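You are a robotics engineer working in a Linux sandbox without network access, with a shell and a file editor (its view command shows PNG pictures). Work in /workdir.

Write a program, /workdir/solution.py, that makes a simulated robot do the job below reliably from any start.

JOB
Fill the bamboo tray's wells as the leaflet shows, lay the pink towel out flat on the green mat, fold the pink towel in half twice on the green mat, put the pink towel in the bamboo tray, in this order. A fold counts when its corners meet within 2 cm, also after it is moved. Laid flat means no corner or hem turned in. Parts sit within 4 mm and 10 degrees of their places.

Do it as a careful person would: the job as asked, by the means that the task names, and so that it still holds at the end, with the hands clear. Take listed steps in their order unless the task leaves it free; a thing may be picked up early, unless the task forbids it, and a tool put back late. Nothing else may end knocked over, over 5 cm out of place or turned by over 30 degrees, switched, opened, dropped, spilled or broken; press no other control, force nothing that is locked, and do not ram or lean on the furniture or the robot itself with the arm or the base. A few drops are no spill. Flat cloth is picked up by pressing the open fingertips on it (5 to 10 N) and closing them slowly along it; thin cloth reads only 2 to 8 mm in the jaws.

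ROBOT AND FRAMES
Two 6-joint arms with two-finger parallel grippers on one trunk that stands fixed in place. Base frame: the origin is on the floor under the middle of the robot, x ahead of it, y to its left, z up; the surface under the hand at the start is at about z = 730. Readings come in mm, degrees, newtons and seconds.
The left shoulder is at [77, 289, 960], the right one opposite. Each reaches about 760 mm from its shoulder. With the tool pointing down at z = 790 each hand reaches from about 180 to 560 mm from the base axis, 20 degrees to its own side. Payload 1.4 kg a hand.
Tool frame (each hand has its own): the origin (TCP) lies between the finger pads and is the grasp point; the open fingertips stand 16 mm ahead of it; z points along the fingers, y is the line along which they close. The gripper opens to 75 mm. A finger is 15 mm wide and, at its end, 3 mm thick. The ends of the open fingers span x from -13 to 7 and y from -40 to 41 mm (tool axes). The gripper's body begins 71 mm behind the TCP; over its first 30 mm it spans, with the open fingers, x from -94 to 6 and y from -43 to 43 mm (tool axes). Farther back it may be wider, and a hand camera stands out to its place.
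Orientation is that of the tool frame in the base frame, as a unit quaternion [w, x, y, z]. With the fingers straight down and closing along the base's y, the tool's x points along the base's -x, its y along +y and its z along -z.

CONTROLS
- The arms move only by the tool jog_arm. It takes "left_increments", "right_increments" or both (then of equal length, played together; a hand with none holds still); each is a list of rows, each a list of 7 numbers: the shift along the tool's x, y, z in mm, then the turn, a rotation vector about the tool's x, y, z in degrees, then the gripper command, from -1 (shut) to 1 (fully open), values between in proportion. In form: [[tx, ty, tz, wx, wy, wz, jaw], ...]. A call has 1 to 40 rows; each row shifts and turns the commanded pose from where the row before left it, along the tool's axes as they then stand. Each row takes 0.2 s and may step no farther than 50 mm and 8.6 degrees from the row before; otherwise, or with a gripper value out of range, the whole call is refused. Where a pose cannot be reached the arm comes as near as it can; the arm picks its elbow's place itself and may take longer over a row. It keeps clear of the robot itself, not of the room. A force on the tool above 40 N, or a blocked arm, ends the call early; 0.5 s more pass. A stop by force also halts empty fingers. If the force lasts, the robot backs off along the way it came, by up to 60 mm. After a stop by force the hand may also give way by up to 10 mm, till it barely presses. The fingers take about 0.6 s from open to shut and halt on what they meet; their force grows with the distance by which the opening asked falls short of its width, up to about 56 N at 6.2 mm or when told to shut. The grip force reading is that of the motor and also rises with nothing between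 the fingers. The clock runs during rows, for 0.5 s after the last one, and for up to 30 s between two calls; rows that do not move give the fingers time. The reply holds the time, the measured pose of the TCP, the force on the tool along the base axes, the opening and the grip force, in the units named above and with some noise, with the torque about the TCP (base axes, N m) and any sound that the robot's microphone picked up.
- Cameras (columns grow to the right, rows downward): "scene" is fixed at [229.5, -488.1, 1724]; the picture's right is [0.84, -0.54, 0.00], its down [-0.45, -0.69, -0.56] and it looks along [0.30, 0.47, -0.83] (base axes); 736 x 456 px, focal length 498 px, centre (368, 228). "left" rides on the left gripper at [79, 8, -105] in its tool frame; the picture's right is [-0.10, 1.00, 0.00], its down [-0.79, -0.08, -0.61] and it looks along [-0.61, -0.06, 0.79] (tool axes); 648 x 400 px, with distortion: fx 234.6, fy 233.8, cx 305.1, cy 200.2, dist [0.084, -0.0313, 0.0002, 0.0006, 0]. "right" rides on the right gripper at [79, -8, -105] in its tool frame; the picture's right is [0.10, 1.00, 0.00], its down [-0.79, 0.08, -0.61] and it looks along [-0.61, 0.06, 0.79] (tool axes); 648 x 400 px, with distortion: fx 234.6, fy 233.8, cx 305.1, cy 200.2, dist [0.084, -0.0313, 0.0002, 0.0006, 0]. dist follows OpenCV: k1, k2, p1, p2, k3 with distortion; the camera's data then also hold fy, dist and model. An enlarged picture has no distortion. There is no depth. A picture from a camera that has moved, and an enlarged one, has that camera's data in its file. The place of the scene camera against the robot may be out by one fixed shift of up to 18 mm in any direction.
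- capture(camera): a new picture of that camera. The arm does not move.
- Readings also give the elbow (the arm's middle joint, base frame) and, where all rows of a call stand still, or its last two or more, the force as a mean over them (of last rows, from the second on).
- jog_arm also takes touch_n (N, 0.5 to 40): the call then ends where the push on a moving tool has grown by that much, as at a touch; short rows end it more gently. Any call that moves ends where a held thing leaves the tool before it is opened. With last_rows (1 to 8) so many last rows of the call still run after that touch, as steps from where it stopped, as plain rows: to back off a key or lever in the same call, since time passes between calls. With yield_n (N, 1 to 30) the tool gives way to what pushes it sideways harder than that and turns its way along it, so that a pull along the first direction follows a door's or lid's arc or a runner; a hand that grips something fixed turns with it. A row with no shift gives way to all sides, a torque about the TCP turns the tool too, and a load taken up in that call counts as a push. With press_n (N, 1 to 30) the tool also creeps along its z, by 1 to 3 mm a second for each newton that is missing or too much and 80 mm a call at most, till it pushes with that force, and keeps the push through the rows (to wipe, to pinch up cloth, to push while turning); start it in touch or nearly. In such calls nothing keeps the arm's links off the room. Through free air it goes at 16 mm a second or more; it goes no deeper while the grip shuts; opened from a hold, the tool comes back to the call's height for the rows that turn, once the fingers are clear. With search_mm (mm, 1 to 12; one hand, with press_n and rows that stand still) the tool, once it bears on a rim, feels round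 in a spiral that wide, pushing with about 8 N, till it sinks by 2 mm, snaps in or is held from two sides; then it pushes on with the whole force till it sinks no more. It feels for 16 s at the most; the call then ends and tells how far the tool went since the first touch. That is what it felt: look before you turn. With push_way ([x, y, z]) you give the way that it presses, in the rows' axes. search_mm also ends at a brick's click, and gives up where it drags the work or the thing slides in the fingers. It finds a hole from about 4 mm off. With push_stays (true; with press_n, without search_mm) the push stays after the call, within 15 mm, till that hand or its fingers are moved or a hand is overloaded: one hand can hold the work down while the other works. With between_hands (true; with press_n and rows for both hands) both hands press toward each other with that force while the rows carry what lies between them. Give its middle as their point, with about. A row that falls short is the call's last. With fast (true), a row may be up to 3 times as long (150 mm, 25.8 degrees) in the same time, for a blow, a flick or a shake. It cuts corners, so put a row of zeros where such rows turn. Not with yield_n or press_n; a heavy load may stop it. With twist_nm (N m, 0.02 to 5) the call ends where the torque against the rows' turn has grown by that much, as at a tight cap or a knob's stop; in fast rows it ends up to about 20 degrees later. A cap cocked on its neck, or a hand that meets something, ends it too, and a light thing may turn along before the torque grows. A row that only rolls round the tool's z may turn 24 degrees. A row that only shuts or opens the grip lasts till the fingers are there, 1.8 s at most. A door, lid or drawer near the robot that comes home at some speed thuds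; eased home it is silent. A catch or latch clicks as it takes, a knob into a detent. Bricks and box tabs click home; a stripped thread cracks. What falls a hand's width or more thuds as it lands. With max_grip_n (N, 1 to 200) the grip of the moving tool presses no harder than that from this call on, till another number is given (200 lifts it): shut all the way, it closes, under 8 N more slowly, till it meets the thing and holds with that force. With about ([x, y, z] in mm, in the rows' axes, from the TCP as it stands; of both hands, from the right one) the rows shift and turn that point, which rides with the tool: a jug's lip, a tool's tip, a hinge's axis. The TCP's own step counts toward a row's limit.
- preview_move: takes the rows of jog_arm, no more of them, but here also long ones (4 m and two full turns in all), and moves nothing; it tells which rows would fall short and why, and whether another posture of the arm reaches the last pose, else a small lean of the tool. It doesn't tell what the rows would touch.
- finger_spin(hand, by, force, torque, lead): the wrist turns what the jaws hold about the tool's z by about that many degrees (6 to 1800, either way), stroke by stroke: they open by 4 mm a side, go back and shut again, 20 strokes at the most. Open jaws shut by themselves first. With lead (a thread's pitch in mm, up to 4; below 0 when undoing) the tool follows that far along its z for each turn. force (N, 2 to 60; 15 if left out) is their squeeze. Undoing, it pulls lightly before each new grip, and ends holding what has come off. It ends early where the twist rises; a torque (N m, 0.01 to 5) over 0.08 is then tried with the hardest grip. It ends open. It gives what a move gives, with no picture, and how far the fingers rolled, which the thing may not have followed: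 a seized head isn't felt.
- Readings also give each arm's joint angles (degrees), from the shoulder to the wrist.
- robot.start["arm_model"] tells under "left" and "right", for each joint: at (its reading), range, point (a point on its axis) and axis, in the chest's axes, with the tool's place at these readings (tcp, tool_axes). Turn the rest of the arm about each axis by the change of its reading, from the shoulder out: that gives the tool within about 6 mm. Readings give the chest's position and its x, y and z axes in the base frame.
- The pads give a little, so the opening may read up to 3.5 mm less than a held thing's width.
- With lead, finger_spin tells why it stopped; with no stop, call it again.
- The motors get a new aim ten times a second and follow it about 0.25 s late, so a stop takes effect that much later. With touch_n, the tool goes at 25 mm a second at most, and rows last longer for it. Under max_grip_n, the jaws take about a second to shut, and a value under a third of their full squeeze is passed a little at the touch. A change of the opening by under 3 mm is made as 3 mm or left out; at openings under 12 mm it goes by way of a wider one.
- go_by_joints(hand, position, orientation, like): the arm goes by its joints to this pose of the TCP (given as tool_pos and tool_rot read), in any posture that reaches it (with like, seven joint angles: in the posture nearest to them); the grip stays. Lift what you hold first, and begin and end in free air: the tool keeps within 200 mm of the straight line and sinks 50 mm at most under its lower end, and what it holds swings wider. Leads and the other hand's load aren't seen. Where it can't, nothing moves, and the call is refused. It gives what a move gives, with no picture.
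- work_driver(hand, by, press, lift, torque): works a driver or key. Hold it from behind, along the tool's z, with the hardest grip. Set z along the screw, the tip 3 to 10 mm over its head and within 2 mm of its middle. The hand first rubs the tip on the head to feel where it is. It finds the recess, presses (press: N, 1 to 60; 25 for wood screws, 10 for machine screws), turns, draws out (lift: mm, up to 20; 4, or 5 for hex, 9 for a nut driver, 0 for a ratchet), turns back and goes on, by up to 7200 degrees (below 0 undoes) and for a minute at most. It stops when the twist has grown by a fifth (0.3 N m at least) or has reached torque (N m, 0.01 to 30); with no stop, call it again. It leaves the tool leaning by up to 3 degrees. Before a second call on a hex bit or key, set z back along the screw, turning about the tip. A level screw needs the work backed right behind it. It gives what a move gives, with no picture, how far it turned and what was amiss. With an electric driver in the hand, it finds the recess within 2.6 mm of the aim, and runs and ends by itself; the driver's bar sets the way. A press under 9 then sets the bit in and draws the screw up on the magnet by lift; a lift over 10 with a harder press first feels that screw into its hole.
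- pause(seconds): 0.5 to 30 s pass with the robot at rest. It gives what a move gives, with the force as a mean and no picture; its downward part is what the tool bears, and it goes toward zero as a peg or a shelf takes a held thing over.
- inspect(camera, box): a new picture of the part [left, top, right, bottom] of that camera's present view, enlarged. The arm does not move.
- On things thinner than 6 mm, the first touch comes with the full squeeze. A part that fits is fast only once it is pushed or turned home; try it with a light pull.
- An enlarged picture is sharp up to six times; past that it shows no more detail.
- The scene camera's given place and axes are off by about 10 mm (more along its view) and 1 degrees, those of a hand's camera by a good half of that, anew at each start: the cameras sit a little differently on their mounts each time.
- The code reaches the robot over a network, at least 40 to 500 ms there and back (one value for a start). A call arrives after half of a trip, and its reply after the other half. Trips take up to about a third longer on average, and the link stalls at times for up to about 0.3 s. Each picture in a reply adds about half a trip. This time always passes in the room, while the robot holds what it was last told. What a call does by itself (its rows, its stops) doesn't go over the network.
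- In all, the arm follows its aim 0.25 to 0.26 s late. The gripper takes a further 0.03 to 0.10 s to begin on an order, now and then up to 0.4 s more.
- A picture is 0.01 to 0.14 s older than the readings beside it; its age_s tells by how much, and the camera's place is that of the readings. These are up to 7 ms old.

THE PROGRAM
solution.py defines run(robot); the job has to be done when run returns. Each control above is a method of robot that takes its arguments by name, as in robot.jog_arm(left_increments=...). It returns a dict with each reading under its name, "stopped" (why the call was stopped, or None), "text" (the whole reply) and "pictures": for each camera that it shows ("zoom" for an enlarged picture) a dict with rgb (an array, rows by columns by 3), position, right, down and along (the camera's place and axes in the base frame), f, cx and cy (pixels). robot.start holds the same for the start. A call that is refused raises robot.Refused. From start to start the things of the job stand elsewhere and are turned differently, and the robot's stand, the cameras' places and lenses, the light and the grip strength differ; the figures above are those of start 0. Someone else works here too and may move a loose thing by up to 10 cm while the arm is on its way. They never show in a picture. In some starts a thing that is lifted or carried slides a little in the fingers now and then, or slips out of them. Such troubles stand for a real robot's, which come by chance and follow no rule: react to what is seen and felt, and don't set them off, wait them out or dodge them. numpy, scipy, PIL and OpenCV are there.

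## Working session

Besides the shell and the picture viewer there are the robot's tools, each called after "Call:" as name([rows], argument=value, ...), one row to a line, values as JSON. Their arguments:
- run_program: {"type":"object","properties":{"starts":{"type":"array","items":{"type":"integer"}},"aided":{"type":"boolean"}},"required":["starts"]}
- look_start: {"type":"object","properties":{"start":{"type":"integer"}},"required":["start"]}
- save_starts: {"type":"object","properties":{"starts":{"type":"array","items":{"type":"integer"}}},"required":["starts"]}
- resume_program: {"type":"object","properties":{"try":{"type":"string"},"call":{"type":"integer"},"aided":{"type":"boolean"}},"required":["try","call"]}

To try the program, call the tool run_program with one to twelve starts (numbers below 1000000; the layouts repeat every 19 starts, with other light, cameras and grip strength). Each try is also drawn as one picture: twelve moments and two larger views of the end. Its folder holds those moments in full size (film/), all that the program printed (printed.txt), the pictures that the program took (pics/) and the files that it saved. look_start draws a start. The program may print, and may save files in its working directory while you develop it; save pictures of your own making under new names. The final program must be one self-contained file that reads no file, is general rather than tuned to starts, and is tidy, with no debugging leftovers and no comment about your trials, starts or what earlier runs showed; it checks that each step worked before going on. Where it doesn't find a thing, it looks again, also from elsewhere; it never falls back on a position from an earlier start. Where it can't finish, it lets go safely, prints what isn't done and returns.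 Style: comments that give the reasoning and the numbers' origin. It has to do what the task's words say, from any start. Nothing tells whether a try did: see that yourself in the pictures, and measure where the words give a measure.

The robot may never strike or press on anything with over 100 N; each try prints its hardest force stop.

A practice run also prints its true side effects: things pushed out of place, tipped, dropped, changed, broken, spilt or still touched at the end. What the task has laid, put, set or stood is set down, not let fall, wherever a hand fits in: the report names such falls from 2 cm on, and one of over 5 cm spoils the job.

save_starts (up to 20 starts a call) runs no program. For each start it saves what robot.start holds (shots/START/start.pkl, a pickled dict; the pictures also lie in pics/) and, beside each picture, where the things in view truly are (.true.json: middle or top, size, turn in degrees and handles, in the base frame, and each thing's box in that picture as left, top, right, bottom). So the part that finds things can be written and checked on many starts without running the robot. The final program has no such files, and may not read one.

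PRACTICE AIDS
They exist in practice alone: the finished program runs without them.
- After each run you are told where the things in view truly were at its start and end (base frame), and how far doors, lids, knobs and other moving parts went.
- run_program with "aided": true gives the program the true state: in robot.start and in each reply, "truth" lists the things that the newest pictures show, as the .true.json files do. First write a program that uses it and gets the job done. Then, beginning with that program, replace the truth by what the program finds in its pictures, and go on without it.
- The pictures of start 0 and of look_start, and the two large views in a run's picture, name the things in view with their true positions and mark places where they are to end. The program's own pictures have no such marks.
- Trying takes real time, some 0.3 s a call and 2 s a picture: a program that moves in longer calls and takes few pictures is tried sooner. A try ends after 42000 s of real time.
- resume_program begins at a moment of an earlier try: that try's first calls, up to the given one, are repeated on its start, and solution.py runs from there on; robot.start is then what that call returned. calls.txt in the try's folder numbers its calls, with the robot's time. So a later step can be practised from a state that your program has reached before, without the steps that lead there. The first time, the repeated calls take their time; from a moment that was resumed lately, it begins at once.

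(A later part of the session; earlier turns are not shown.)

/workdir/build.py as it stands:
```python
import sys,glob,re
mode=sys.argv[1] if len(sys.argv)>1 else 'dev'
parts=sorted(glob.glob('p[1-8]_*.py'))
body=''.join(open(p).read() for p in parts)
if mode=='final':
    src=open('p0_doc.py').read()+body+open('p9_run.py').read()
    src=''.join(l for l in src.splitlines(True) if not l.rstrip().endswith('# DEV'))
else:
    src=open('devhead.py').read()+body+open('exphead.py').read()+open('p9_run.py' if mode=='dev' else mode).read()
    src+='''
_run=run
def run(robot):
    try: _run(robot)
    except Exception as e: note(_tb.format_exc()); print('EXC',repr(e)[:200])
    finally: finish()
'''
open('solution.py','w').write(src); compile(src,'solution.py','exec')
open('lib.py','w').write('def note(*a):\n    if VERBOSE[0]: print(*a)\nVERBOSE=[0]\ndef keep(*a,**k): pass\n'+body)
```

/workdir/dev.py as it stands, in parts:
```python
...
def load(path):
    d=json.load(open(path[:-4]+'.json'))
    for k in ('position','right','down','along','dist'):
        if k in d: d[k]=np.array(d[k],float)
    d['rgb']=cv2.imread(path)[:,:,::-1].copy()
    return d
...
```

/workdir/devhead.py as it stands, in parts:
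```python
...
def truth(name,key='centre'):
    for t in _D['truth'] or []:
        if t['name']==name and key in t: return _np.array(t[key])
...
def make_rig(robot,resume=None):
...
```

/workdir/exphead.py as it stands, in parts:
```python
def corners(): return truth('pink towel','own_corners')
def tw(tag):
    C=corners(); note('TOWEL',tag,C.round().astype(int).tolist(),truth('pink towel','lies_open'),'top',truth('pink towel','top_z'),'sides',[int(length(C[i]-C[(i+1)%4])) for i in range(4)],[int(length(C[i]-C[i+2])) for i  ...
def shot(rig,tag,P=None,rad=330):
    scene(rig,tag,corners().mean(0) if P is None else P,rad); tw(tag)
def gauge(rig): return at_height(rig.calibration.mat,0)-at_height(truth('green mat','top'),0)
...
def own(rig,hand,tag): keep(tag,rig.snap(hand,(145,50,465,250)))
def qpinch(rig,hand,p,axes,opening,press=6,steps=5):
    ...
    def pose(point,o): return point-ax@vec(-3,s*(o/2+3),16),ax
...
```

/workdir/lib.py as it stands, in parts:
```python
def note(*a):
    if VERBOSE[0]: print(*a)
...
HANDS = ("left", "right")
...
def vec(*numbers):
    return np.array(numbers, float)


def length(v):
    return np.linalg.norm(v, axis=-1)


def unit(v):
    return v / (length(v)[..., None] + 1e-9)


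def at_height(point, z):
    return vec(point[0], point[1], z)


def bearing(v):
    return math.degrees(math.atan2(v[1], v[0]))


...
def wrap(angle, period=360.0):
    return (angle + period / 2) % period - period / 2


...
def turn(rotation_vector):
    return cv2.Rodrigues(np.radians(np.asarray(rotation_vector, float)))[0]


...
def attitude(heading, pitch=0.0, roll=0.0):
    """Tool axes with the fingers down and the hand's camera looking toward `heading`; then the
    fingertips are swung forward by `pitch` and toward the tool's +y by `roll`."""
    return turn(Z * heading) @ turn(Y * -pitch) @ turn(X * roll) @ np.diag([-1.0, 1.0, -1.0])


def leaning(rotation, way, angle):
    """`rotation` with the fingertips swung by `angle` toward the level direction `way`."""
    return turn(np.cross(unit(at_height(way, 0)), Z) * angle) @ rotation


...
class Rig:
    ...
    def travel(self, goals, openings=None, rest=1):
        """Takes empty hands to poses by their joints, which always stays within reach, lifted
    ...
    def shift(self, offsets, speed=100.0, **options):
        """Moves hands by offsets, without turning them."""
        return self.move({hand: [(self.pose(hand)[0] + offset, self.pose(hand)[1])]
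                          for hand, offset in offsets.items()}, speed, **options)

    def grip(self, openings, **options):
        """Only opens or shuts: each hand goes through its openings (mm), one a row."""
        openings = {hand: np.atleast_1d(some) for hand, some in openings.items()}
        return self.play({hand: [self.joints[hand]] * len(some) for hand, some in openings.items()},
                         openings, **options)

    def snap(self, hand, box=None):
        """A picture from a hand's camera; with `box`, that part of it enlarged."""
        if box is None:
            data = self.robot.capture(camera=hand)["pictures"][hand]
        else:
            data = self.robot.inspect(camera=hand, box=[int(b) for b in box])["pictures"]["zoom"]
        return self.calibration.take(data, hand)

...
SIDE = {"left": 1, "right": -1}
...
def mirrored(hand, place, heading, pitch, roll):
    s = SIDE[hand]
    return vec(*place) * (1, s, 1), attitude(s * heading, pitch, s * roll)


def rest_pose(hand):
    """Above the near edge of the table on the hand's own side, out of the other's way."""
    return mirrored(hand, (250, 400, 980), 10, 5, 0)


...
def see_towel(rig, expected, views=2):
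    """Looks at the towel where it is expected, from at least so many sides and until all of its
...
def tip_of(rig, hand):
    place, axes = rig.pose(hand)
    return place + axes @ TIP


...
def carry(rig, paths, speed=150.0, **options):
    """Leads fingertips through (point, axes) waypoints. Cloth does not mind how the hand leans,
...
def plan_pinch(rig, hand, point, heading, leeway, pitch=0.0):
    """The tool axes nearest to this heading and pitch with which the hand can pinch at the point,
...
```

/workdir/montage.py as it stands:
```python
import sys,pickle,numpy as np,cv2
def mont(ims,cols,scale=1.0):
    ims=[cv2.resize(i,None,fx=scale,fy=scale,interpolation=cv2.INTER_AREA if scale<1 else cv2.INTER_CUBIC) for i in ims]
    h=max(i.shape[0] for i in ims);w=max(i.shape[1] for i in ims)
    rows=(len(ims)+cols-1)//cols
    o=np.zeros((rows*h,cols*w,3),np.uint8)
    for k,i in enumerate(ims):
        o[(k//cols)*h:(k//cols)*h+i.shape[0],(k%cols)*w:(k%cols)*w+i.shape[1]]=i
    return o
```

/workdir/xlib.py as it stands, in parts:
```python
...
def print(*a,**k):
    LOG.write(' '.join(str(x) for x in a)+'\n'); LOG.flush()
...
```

Call:
resume_program(try="019_start15", call=135, aided=true)

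```text
start 15: the program ran to its end; ended at 238 s after 15 calls; force stops 0; side effects: mani towel is still touched; picture: runs/023_start15/film.png
truly, at the start (base frame, mm): base coat bottle middle [435.0, -405.0, 772.0], turned -90.0 degrees; colour coat bottle middle [370.0, -355.0, 772.0], turned -90.0 degrees; gloss coat bottle middle [305.0, -305.0, 772.0], turned -90.0 degrees; nail oil bottle middle [440.0, -305.0, 772.0], turned -90.0 degrees; sanding block middle [300.0, -403.0, 772.0], turned -90.0 degrees; pink towel middle [484.0, 207.0, 755.0], its own corners [[554.0, 289.0, 733.0], [438.0, 221.0, 733.0], [368.0, 155.0, 733.0], [628.0, 228.0, 733.0]], 26% lying open; green mat top [510.0, -35.0, 730.0], turned 90.0 degrees; bamboo tray top [373.0, -355.0, 735.0], turned -90.0 degrees; bamboo tray middle [400.0, -355.0, 743.0], turned -90.0 degrees; swatch stick middle [474.0, -568.0, 748.0], turned 89.0 degrees; swatch stick middle [508.0, -568.0, 748.0], turned 90.0 degrees
truly, at the end (base frame, mm): base coat bottle middle [435.0, -405.0, 772.0], turned -90.0 degrees; colour coat bottle middle [370.0, -355.0, 772.0], turned -90.0 degrees; gloss coat bottle middle [305.0, -305.0, 772.0], turned -90.0 degrees; nail oil bottle middle [440.0, -305.0, 772.0], turned -90.0 degrees; sanding block middle [300.0, -403.0, 772.0], turned -90.0 degrees; pink towel middle [395.0, -71.0, 775.0], its own corners [[333.0, 18.0, 746.0], [339.0, -47.0, 733.0], [353.0, 12.0, 733.0], [343.0, 19.0, 738.0]], 17% lying open; green mat top [510.0, -35.0, 730.0], turned 90.0 degrees; bamboo tray top [373.0, -355.0, 735.0], turned -90.0 degrees; bamboo tray middle [400.0, -355.0, 743.0], turned -90.0 degrees; leaflet middle [738.0, -121.0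, 863.0], turned -105.0 degrees
EXC Trouble("the towel's way is out of the right arm's reach")
```

```bash
cd /workdir; ./lg 023_start15 'TOWEL|PINCH|SCOOP|rel|Trace|Error|Trouble|stopped|cost|span|left.:' 200 ; python kv.py 023_start15 0:9 5 360
```

```text
#136 0s TOWEL start [[326, 247, 747], [317, -154, 739], [313, -167, 733], [329, 250, 733]] 0.5 top 754.0 sides [401, 14, 417, 14] [414, 404]
#142 228s PINCH right [-2.6 -1.7  3.7] [-3.   0.4  3.3] 9.0
#143 228s TOWEL pinched [[324, 232, 743], [319, -135, 739], [315, -151, 733], [328, 236, 733]] 0.47 top 760.0 sides [367, 17, 387, 11] [383, 371]
#146 231s TOWEL up [[324, 183, 744], [333, -95, 739], [330, -111, 733], [328, 187, 733]] 0.37 top 850.0 sides [278, 17, 298, 12] [294, 282]
#146 231s {'left': 30.0, 'right': 9.0}
#148 234s TOWEL hang [[359, 50, 779], [365, 17, 792], [369, 32, 768], [363, 38, 768]] 0.08 top 1005.0 sides [35, 28, 8, 16] [23, 31]
#150 238s TOWEL half [[333, 18, 746], [339, -47, 733], [353, 12, 733], [343, 19, 738]] 0.17 top 865.0 sides [66, 60, 13, 12] [24, 66]
#150 238s Traceback (most recent call last):
    raise Trouble(f"the towel's way is out of the {hand} arm's reach")
<run_path>.Trouble: the towel's way is out of the right arm's reach
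```

View /workdir/v/a.png

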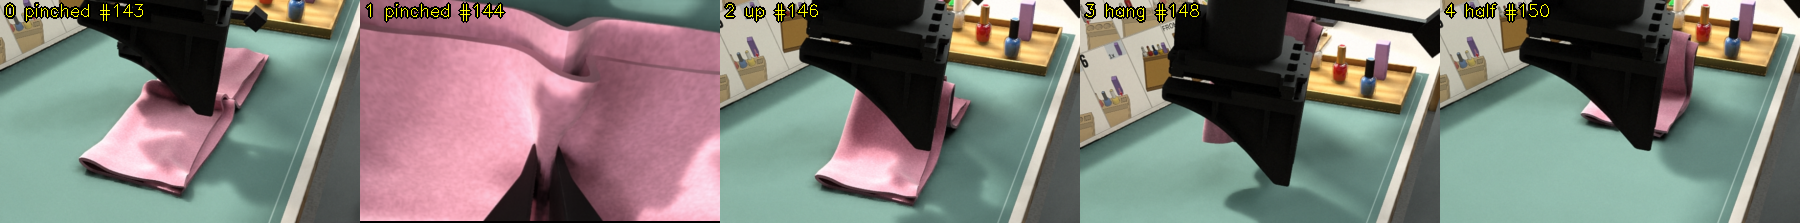

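```bash
cd /workdir && cat >> exphead.py <<'E'
def park(rig,h): rig.travel({h:mirrored(h,(130,600,1050),50,10,0)})
E
cat > exp.py <<'E'
def run(robot):
    rig=make_rig(robot,('019_start15',135)); rig.snap('left')
    C=corners()+gauge(rig); park(rig,'left')
    v=unit(at_height(C[3]-C[2],0)); u=np.cross(v,Z); yaw=bearing(u); h='right'
    p=at_height((C[2]+C[3])/2,730)+u*62; ax=attitude(yaw)
    qpinch(rig,h,p,ax,56,9,8); tw('pinched')
    def go(ks,sp,**k): return carry(rig,{h:[(p-u*40*(z>100 or a<0)+v*a+Z*z,leaning(ax,v,l)) for a,z,l in ks]},sp,**k)
    go(((0,90,0),(0,235,0),(150,235,0)),100,rest=3); shot(rig,'hang',p+120*Z+150*v,260)
    go(((130,212,0),(0,172,5)),120); shot(rig,'touch',p+60*Z+50*v,260)
    go(((-80,120,10),),110); shot(rig,'half',p+60*Z,260)
    go(((-150,50,20),(-190,16,30)),100,rest=1); shot(rig,'down',p-100*v,260); own(rig,h,'own')
    rig.grip({h:40}); tw('open'); rig.shift({h:-50*rig.pose(h)[1][:,2]+30*Z})
    rig.travel({h:rest_pose(h)}); shot(rig,'end',None,200); see_towel(rig,corners(),1)
E
python build.py exp.py
```

```text
(no output)
```

Call:
resume_program(try="019_start15", call=135, aided=true)

```text
start 15: the program ran to its end; ended at 260 s after 25 calls; force stops 0; side effects: none; picture: runs/024_start15/film.png
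truly, at the start (base frame, mm): base coat bottle middle [435.0, -405.0, 772.0], turned -90.0 degrees; colour coat bottle middle [370.0, -355.0, 772.0], turned -90.0 degrees; gloss coat bottle middle [305.0, -305.0, 772.0], turned -90.0 degrees; nail oil bottle middle [440.0, -305.0, 772.0], turned -90.0 degrees; sanding block middle [300.0, -403.0, 772.0], turned -90.0 degrees; pink towel middle [484.0, 207.0, 755.0], its own corners [[554.0, 289.0, 733.0], [438.0, 221.0, 733.0], [368.0, 155.0, 733.0], [628.0, 228.0, 733.0]], 26% lying open; green mat top [510.0, -35.0, 730.0], turned 90.0 degrees; bamboo tray top [373.0, -355.0, 735.0], turned -90.0 degrees; bamboo tray middle [400.0, -355.0, 743.0], turned -90.0 degrees; swatch stick middle [474.0, -568.0, 748.0], turned 89.0 degrees; swatch stick middle [508.0, -568.0, 748.0], turned 90.0 degrees
truly, at the end (base frame, mm): base coat bottle middle [435.0, -405.0, 772.0], turned -90.0 degrees; colour coat bottle middle [370.0, -355.0, 772.0], turned -90.0 degrees; gloss coat bottle middle [305.0, -305.0, 772.0], turned -90.0 degrees; nail oil bottle middle [440.0, -305.0, 772.0], turned -90.0 degrees; sanding block middle [300.0, -403.0, 772.0], turned -90.0 degrees; pink towel middle [353.0, -50.0, 742.0], its own corners [[272.0, 52.0, 745.0], [296.0, 17.0, 733.0], [299.0, 60.0, 733.0], [291.0, 64.0, 738.0]], 27% lying open; green mat top [510.0, -35.0, 730.0], turned 90.0 degrees; bamboo tray top [373.0, -355.0, 735.0], turned -90.0 degrees; bamboo tray middle [400.0, -355.0, 743.0], turned -90.0 degrees; swatch stick middle [474.0, -568.0, 748.0], turned 89.0 degrees; swatch stick middle [508.0, -568.0, 748.0], turned 90.0 degrees; swatch stick middle [541.0, -568.0, 748.0], turned 91.0 degrees; stick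 rest middle [560.0, -570.0, 737.0], turned -90.0 degrees; swatch stick middle [579.0, -568.0, 748.0], turned 89.0 degrees; leaflet middle [738.0, -121.0, 863.0], turned -105.0 degrees
```

```bash
cd /workdir; ./lg 024_start15 'TOWEL|PINCH|SCOOP|rel|Trace|Error|Trouble|stopped|cost|span|left.:' 200 ; python kv.py 024_start15 0:7 4 440
```

```text
#143 230s PINCH right [-2.7 -1.6  3.9] [-3.4  1.5  4. ] 9.0
#143 230s TOWEL pinched [[320, 231, 742], [317, -133, 739], [314, -149, 733], [325, 234, 733]] 0.46 top 762.0 sides [364, 17, 383, 10] [380, 367]
#145 236s TOWEL hang [[315, 215, 757], [337, 184, 762], [335, 197, 739], [333, 203, 740]] 0.08 top 974.0 sides [38, 26, 6, 27] [32, 29]
#147 238s TOWEL touch [[281, 115, 743], [306, 76, 733], [310, 121, 733], [301, 127, 736]] 0.12 top 923.0 sides [47, 45, 11, 24] [31, 51]
#149 240s TOWEL half [[275, 90, 745], [300, 55, 733], [304, 98, 733], [295, 103, 738]] 0.19 top 869.0 sides [44, 43, 11, 24] [32, 48]
#151 244s TOWEL down [[272, 51, 745], [296, 17, 733], [299, 60, 733], [291, 64, 738]] 0.26 top 775.0 sides [43, 43, 10, 24] [30, 47]
#153 246s TOWEL open [[272, 52, 745], [296, 17, 733], [299, 60, 733], [291, 64, 738]] 0.27 top 765.0 sides [44, 43, 10, 23] [30, 47]
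#156 251s TOWEL end [[272, 52, 745], [296, 17, 733], [299, 60, 733], [291, 64, 738]] 0.27 top 765.0 sides [44, 43, 10, 23] [30, 47]
```

View /workdir/v/a.png

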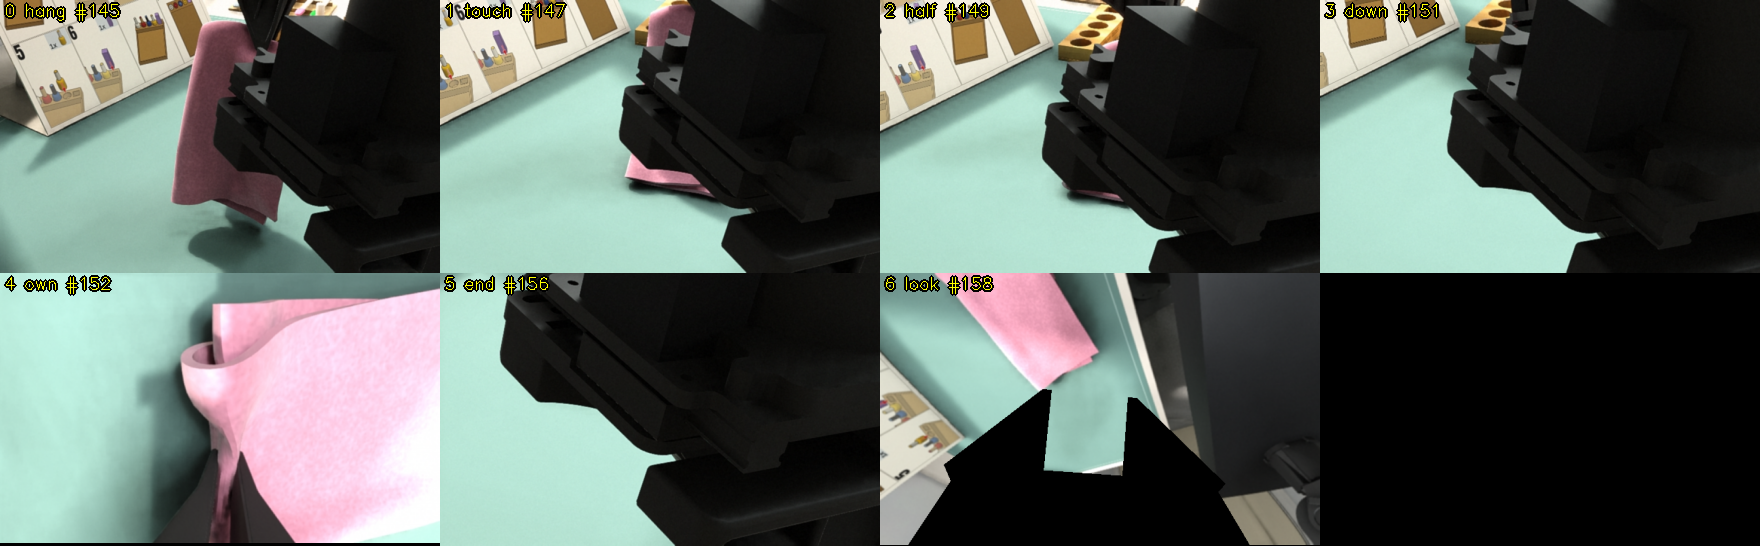

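```bash
cd /workdir && ls runs/024_start15/film runs/024_start15/pics | head -40; python -c "
import cv2; im=cv2.imread('/workdir/runs/024_start15/film.png'); print(im.shape)"
```

```text
runs/024_start15/film:
00_213s.png
01_213s.png
02_226s.png
03_226s.png
04_226s.png
05_238s.png
06_238s.png
07_251s.png
08_251s.png
09_251s.png
10_260s.png
11_260s.png

runs/024_start15/pics:
165_zoom.json
165_zoom.png
166_left.json
166_left.png
176_zoom.json
176_zoom.png
179_zoom.json
179_zoom.png
181_zoom.json
181_zoom.png
183_zoom.json
183_zoom.png
184_zoom.json
184_zoom.png
189_zoom.json
189_zoom.png
191_right.json
191_right.png
193_left.json
193_left.png
(1000, 1280, 3)
```

View /workdir/runs/024_start15/film.png

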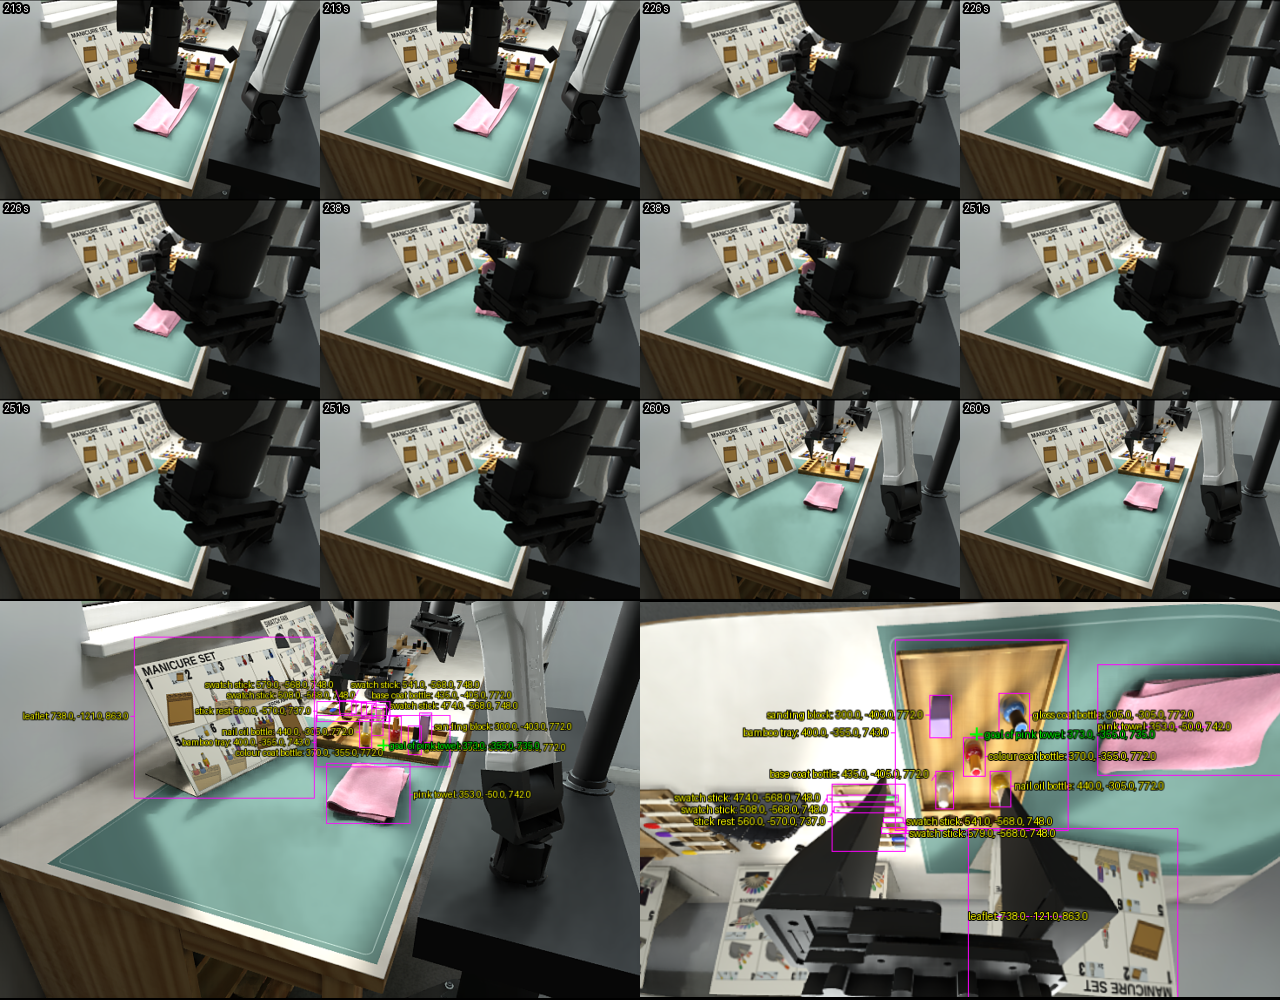

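```bash
cd /workdir
python -c "
import json; d=json.load(open('/workdir/shots/15/pics/'+[f for f in __import__('os').listdir('/workdir/shots/15/pics') if 'scene.json' in f][0])); print(d)"
sed -i 's/def park(rig,h):.*/def park(rig,h): rig.travel({h:mirrored(h,(330,300,1230),0,45,0)})/' exphead.py
cat > exp.py <<'E'
def midfold(rig,h,p,way,half,opening,dest,lay,tag):
    """pinch a ridge at p closing along way; lay travelling along lay so the crease ends at dest"""
    ax,cost=min((plan_pinch(rig,h,p,bearing(way)+f,0) for f in(90,-90)),key=lambda a:a[1]+abs(wrap(bearing(-a[0][:,0])-20))/10 if a[0] is not None else 1e9)
    qpinch(rig,h,p,ax,opening,9,8); shot(rig,tag+'pinched',p,260)
    carry(rig,{h:[(p+Z*half*.5,ax)]},80,rest=1); shot(rig,tag+'up',p+Z*50,280)
    tw_=wrap(bearing(lay)-bearing(way),180); a2=turn(Z*tw_)@ax
    def go(ks,sp,**k): return carry(rig,{h:[(dest+lay*a+Z*z,leaning(a2,-lay,l)) for a,z,l in ks]},sp,**k)
    carry(rig,{h:[(p+Z*(half+25),ax)]},80); go(((-half-110,half+25,0),),100,rest=3); shot(rig,tag+'hang',tip_of(rig,h)-half/2*Z,280); note(rig.width)
    go(((-half-90,half+2,0),(-half+20,half-35,5),(-.4*half,.45*half,15),(-30,40,25),(0,14,35)),110,rest=1); shot(rig,tag+'down',dest-lay*half/2,260)
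    rig.grip({h:40}); rig.shift({h:-50*rig.pose(h)[1][:,2]+40*Z}); shot(rig,tag+'free',None,240)
def run(robot):
    rig=make_rig(robot,('013_start15',105)); rig.snap('left')
    C=corners()+gauge(rig); park(rig,'left'); h='right'
    v=unit(at_height(C[3]+C[0]-C[2]-C[1],0))
    midfold(rig,h,at_height(C.mean(0),730),v,209,66,vec(380,-150,730),-Y,'a')
    C=corners()+gauge(rig); u=unit(at_height(C[3]+C[2]-C[0]-C[1],0)); v=np.cross(Z,u)
    midfold(rig,h,at_height(C.mean(0),730)-v*105,u,138,56,vec(380,-130,730),-Y,'b')
    see_towel(rig,corners(),1)
E
python build.py exp.py
```

```text
{'position': [119.3, 853.2, 1248.0], 'right': [-0.9381, -0.3463, 0.0], 'down': [-0.1686, 0.4568, -0.8734], 'along': [0.3025, -0.8194, -0.487], 'f': 532.6, 'cx': 368.0, 'cy': 228.0, 'age_s': 0.084}
```

Call:
resume_program(try="013_start15", call=105, aided=true)

```text
start 15: the program ran to its end; ended at 210 s after 29 calls; force stops 0; side effects: mani towel is still touched; picture: runs/025_start15/film.png
truly, at the start (base frame, mm): base coat bottle middle [435.0, -405.0, 772.0], turned -90.0 degrees; colour coat bottle middle [370.0, -355.0, 772.0], turned -90.0 degrees; gloss coat bottle middle [305.0, -305.0, 772.0], turned -90.0 degrees; nail oil bottle middle [440.0, -305.0, 772.0], turned -90.0 degrees; sanding block middle [300.0, -403.0, 772.0], turned -90.0 degrees; pink towel middle [484.0, 207.0, 755.0], its own corners [[554.0, 289.0, 733.0], [438.0, 221.0, 733.0], [368.0, 155.0, 733.0], [628.0, 228.0, 733.0]], 26% lying open; green mat top [510.0, -35.0, 730.0], turned 90.0 degrees; bamboo tray top [373.0, -355.0, 735.0], turned -90.0 degrees; bamboo tray middle [400.0, -355.0, 743.0], turned -90.0 degrees; swatch stick middle [474.0, -568.0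, 748.0], turned 89.0 degrees; swatch stick middle [508.0, -568.0, 748.0], turned 90.0 degrees
truly, at the end (base frame, mm): base coat bottle middle [435.0, -405.0, 772.0], turned -90.0 degrees; colour coat bottle middle [370.0, -355.0, 772.0], turned -90.0 degrees; gloss coat bottle middle [305.0, -305.0, 772.0], turned -90.0 degrees; nail oil bottle middle [440.0, -305.0, 772.0], turned -90.0 degrees; sanding block middle [300.0, -403.0, 772.0], turned -90.0 degrees; pink towel middle [408.0, -40.0, 837.0], its own corners [[401.0, 86.0, 814.0], [400.0, 44.0, 788.0], [438.0, 46.0, 797.0], [455.0, 54.0, 800.0]], 15% lying open; green mat top [510.0, -35.0, 730.0], turned 90.0 degrees; bamboo tray top [373.0, -355.0, 735.0], turned -90.0 degrees; leaflet middle [738.0, -121.0, 863.0], turned -105.0 degrees; bamboo tray middle [400.0, -355.0, 743.0], turned -90.0 degrees
EXC Trouble("the towel's way is out of the right arm's reach")
```

```bash
cd /workdir; ./lg 025_start15 'TOWEL|PINCH|SCOOP|rel|Trace|Error|Trouble|stopped|cost|span|left.:' 200 ; python kv.py 025_start15 a,b 5 360
```

```text
#113 175s PINCH right [-1.6 -2.   1.5] [-2.4 -1.3  1.5] 8.2
#114 175s TOWEL apinched [[220, 216, 734], [239, -173, 735], [492, -165, 733], [479, 229, 733]] 0.9 top 750.0 sides [389, 253, 394, 259] [468, 468]
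#116 178s TOWEL aup [[214, 170, 733], [237, -132, 734], [509, -108, 733], [490, 187, 733]] 0.71 top 838.0 sides [302, 273, 295, 276] [405, 407]
#119 184s TOWEL ahang [[385, 132, 733], [337, 130, 737], [437, 164, 756], [449, 198, 752]] 0.15 top 983.0 sides [48, 107, 36, 93] [65, 131]
#119 184s {'left': 74.5, 'right': 7.8}
#121 190s TOWEL adown [[395, 82, 749], [327, 22, 762], [434, 51, 733], [468, 64, 734]] 0.34 top 771.0 sides [91, 114, 36, 76] [52, 149]
#124 193s TOWEL afree [[396, 84, 746], [326, 27, 760], [434, 51, 733], [468, 64, 735]] 0.36 top 769.0 sides [91, 113, 36, 75] [51, 148]
#130 206s PINCH right [ 0.4 -0.3  7.9] [-1.2 -1.4  8.1] 9.0
#131 206s TOWEL bpinched [[391, 84, 746], [318, 41, 740], [437, 51, 733], [472, 58, 736]] 0.32 top 769.0 sides [84, 119, 35, 85] [58, 154]
#133 208s TOWEL bup [[417, 83, 740], [343, 53, 742], [435, 52, 733], [466, 62, 736]] 0.29 top 814.0 sides [79, 92, 32, 53] [36, 123]
#134 210s Traceback (most recent call last):
    raise Trouble(f"the towel's way is out of the {hand} arm's reach")
<run_path>.Trouble: the towel's way is out of the right arm's reach
```

View /workdir/v/a.png

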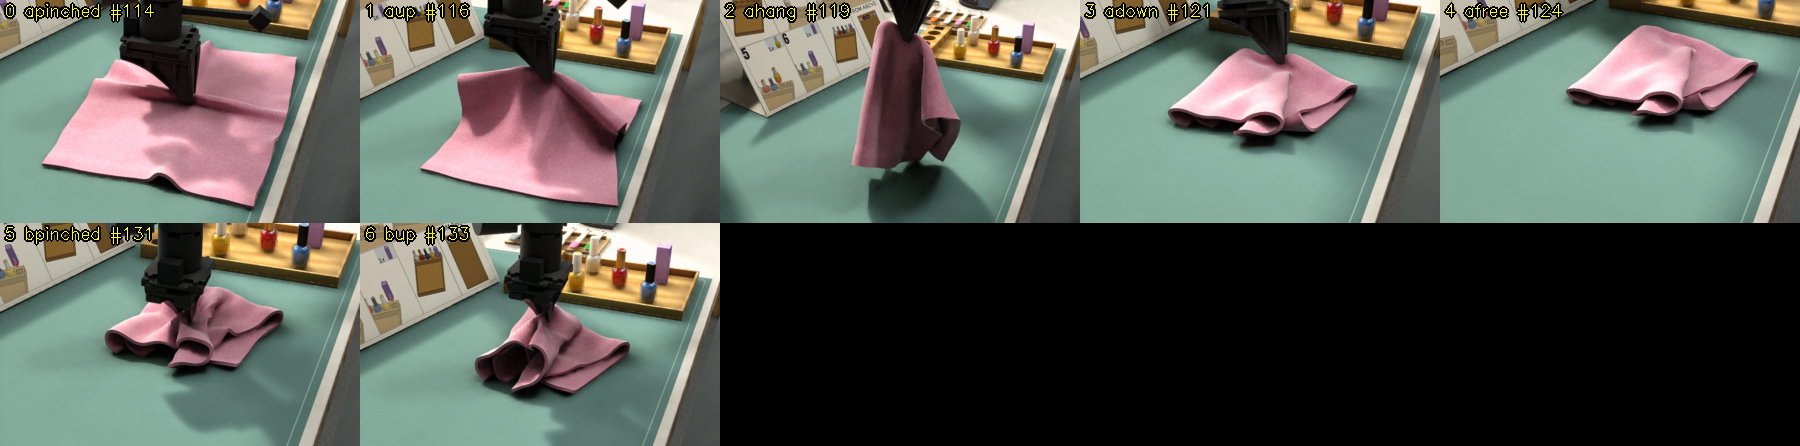

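```bash
cd /workdir
cat >> exphead.py <<'E'
def err(tag):
    C=corners(); d=lambda i,j:int(round(length((C[i]-C[j])[:2])))
    note('ERR',tag,{f'{i}{j}':d(i,j) for i in range(4) for j in range(i) if d(i,j)<120})
def midfold(rig,h,p,way,half,opening,dest,lay,tag,press=9):
    ax,cost=min((plan_pinch(rig,h,p,bearing(way)+f,0) for f in(90,-90)),key=lambda a:a[1]+abs(wrap(bearing(-a[0][:,0])-20))/10 if a[0] is not None else 1e9)
    qpinch(rig,h,p,ax,opening,press,8); tw(tag+'pinched'); own(rig,h,tag+'own')
    carry(rig,{h:[(p+Z*half*.5,ax)]},80)
    tw_=wrap(bearing(lay)-bearing(way),180); a2=turn(Z*tw_)@ax
    def go(ks,sp,**k): return carry(rig,{h:[(dest+lay*a+Z*z,leaning(a2,-lay,l)) for a,z,l in ks]},sp,**k)
    carry(rig,{h:[(p+Z*(half+25),ax)]},80); go(((-half-110,half+25,0),),100,rest=3); shot(rig,tag+'hang',tip_of(rig,h)-half/2*Z,240); note(rig.width)
    go(((-half-90,half+2,0),(-half+20,half-35,5),(-.4*half,.45*half,15),(-30,40,25),(0,14,35)),110,rest=1); tw(tag+'down')
    rig.grip({h:40}); rig.shift({h:-50*rig.pose(h)[1][:,2]+40*Z}); shot(rig,tag+'free',truth('pink towel'),180); err(tag)
E
cat > exp.py <<'E'
def run(robot):
    rig=make_rig(robot,('013_start15',105)); rig.snap('left')
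    C=corners()+gauge(rig); rig.travel({h:rest_pose(h) for h in HANDS})
    v=unit(at_height(C[3]+C[0]-C[2]-C[1],0)); yaw=bearing(v)-90
    P={'left':at_height((C[0]+C[3])/2,730)-13*v,'right':at_height((C[1]+C[2])/2,730)+13*v}; A={h:attitude(yaw-90*SIDE[h]) for h in HANDS}
    for h in HANDS: qpinch(rig,h,P[h],A[h],50,8,7); own(rig,h,'aown')
    tw('pinched'); d=length(P['left']-P['right']); A={h:attitude(-90*SIDE[h]) for h in HANDS}
    def go(ks,sp,**k): return carry(rig,{h:[(vec(x,30+SIDE[h]*d/2,730+z),leaning(A[h],X,l)) for x,z,l in ks] for h in HANDS},sp,**k)
    go(((357,70,0),(357,160,0),(230,160,0)),90,rest=3); shot(rig,'ahang',vec(230,30,820),300)
    go(((250,138,0),(340,105,0),(390,62,-5),(420,36,-10),(440,12,-15)),110,rest=1); tw('adown')
    rig.grip({h:40 for h in HANDS}); rig.shift({h:80*Z for h in HANDS}); park(rig,'left'); shot(rig,'afree'); err('a')
    C=corners()+gauge(rig); v=unit(at_height(C[3]+C[0]-C[2]-C[1],0)); u=np.cross(v,Z)
    midfold(rig,'right',at_height(C.mean(0),730)+u*64,v,209,56,vec(360,-150,730),-Y,'b')
    see_towel(rig,truth('pink towel','corners'),1)
E
python build.py exp.py
```

```text
(no output)
```

Call:
resume_program(try="013_start15", call=105, aided=true)

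```text
start 15: the program ran to its end; ended at 249 s after 39 calls; force stops 0; side effects: none; picture: runs/026_start15/film.png
truly, at the start (base frame, mm): base coat bottle middle [435.0, -405.0, 772.0], turned -90.0 degrees; colour coat bottle middle [370.0, -355.0, 772.0], turned -90.0 degrees; gloss coat bottle middle [305.0, -305.0, 772.0], turned -90.0 degrees; nail oil bottle middle [440.0, -305.0, 772.0], turned -90.0 degrees; sanding block middle [300.0, -403.0, 772.0], turned -90.0 degrees; pink towel middle [484.0, 207.0, 755.0], its own corners [[554.0, 289.0, 733.0], [438.0, 221.0, 733.0], [368.0, 155.0, 733.0], [628.0, 228.0, 733.0]], 26% lying open; green mat top [510.0, -35.0, 730.0], turned 90.0 degrees; bamboo tray top [373.0, -355.0, 735.0], turned -90.0 degrees; bamboo tray middle [400.0, -355.0, 743.0], turned -90.0 degrees; swatch stick middle [474.0, -568.0, 748.0], turned 89.0 degrees; swatch stick middle [508.0, -568.0, 748.0], turned 90.0 degrees
truly, at the end (base frame, mm): base coat bottle middle [435.0, -405.0, 772.0], turned -90.0 degrees; colour coat bottle middle [370.0, -355.0, 772.0], turned -90.0 degrees; gloss coat bottle middle [305.0, -305.0, 772.0], turned -90.0 degrees; nail oil bottle middle [440.0, -305.0, 772.0], turned -90.0 degrees; sanding block middle [300.0, -403.0, 772.0], turned -90.0 degrees; pink towel middle [362.0, -54.0, 742.0], its own corners [[294.0, 58.0, 744.0], [296.0, 17.0, 736.0], [314.0, 53.0, 733.0], [310.0, 63.0, 738.0]], 27% lying open; green mat top [510.0, -35.0, 730.0], turned 90.0 degrees; bamboo tray top [373.0, -355.0, 735.0], turned -90.0 degrees; bamboo tray middle [400.0, -355.0, 743.0], turned -90.0 degrees; leaflet middle [738.0, -121.0, 863.0], turned -105.0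 degrees
```

```bash
cd /workdir; ./lg 026_start15 'TOWEL|PINCH|ERR|Trace|Error|Trouble|stopped|left.:' 200 ; python kv.py 026_start15 a,b,cloth 4 440
```

```text
#113 182s PINCH left [-2.1  2.5  3.3] [0.3 4.5 2.9] 5.9
#119 200s PINCH right [ 1.1 -0.6  2.1] [-0.1 -1.9  2.2] 6.6
#120 200s TOWEL pinched [[228, 231, 733], [249, -186, 735], [486, -178, 733], [466, 240, 733]] 0.92 top 749.0 sides [417, 237, 418, 238] [483, 478]
#122 205s TOWEL ahang [[207, 246, 763], [211, -165, 761], [228, -171, 757], [231, 244, 761]] 0.14 top 897.0 sides [411, 18, 415, 24] [417, 409]
#123 208s TOWEL adown [[331, 241, 739], [352, -175, 741], [355, -178, 733], [340, 239, 733]] 0.49 top 758.0 sides [416, 9, 417, 11] [419, 414]
#127 216s TOWEL afree [[331, 241, 739], [350, -174, 742], [353, -177, 733], [339, 239, 733]] 0.5 top 759.0 sides [415, 9, 416, 10] [418, 413]
#127 216s ERR a {'21': 4, '30': 8}
#133 229s PINCH right [-2.   0.1  3.9] [-3.1  1.9  3.7] 9.4
#133 229s TOWEL bpinched [[333, 232, 741], [355, -160, 742], [358, -164, 733], [340, 229, 733]] 0.47 top 758.0 sides [392, 10, 393, 11] [396, 389]
#138 237s TOWEL bhang [[348, 203, 758], [348, 155, 764], [358, 169, 749], [361, 190, 750]] 0.1 top 992.0 sides [48, 22, 21, 20] [36, 39]
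#138 237s {'left': 39.8, 'right': 9.0}
#139 243s TOWEL bdown [[294, 57, 744], [296, 17, 736], [314, 53, 733], [310, 63, 738]] 0.26 top 769.0 sides [40, 40, 11, 18] [23, 48]
#142 246s TOWEL bfree [[294, 58, 744], [296, 17, 736], [314, 53, 733], [310, 63, 738]] 0.27 top 765.0 sides [41, 40, 11, 17] [23, 48]
#142 246s ERR b {'10': 41, '20': 21, '21': 40, '30': 17, '31': 48, '32': 11}
```

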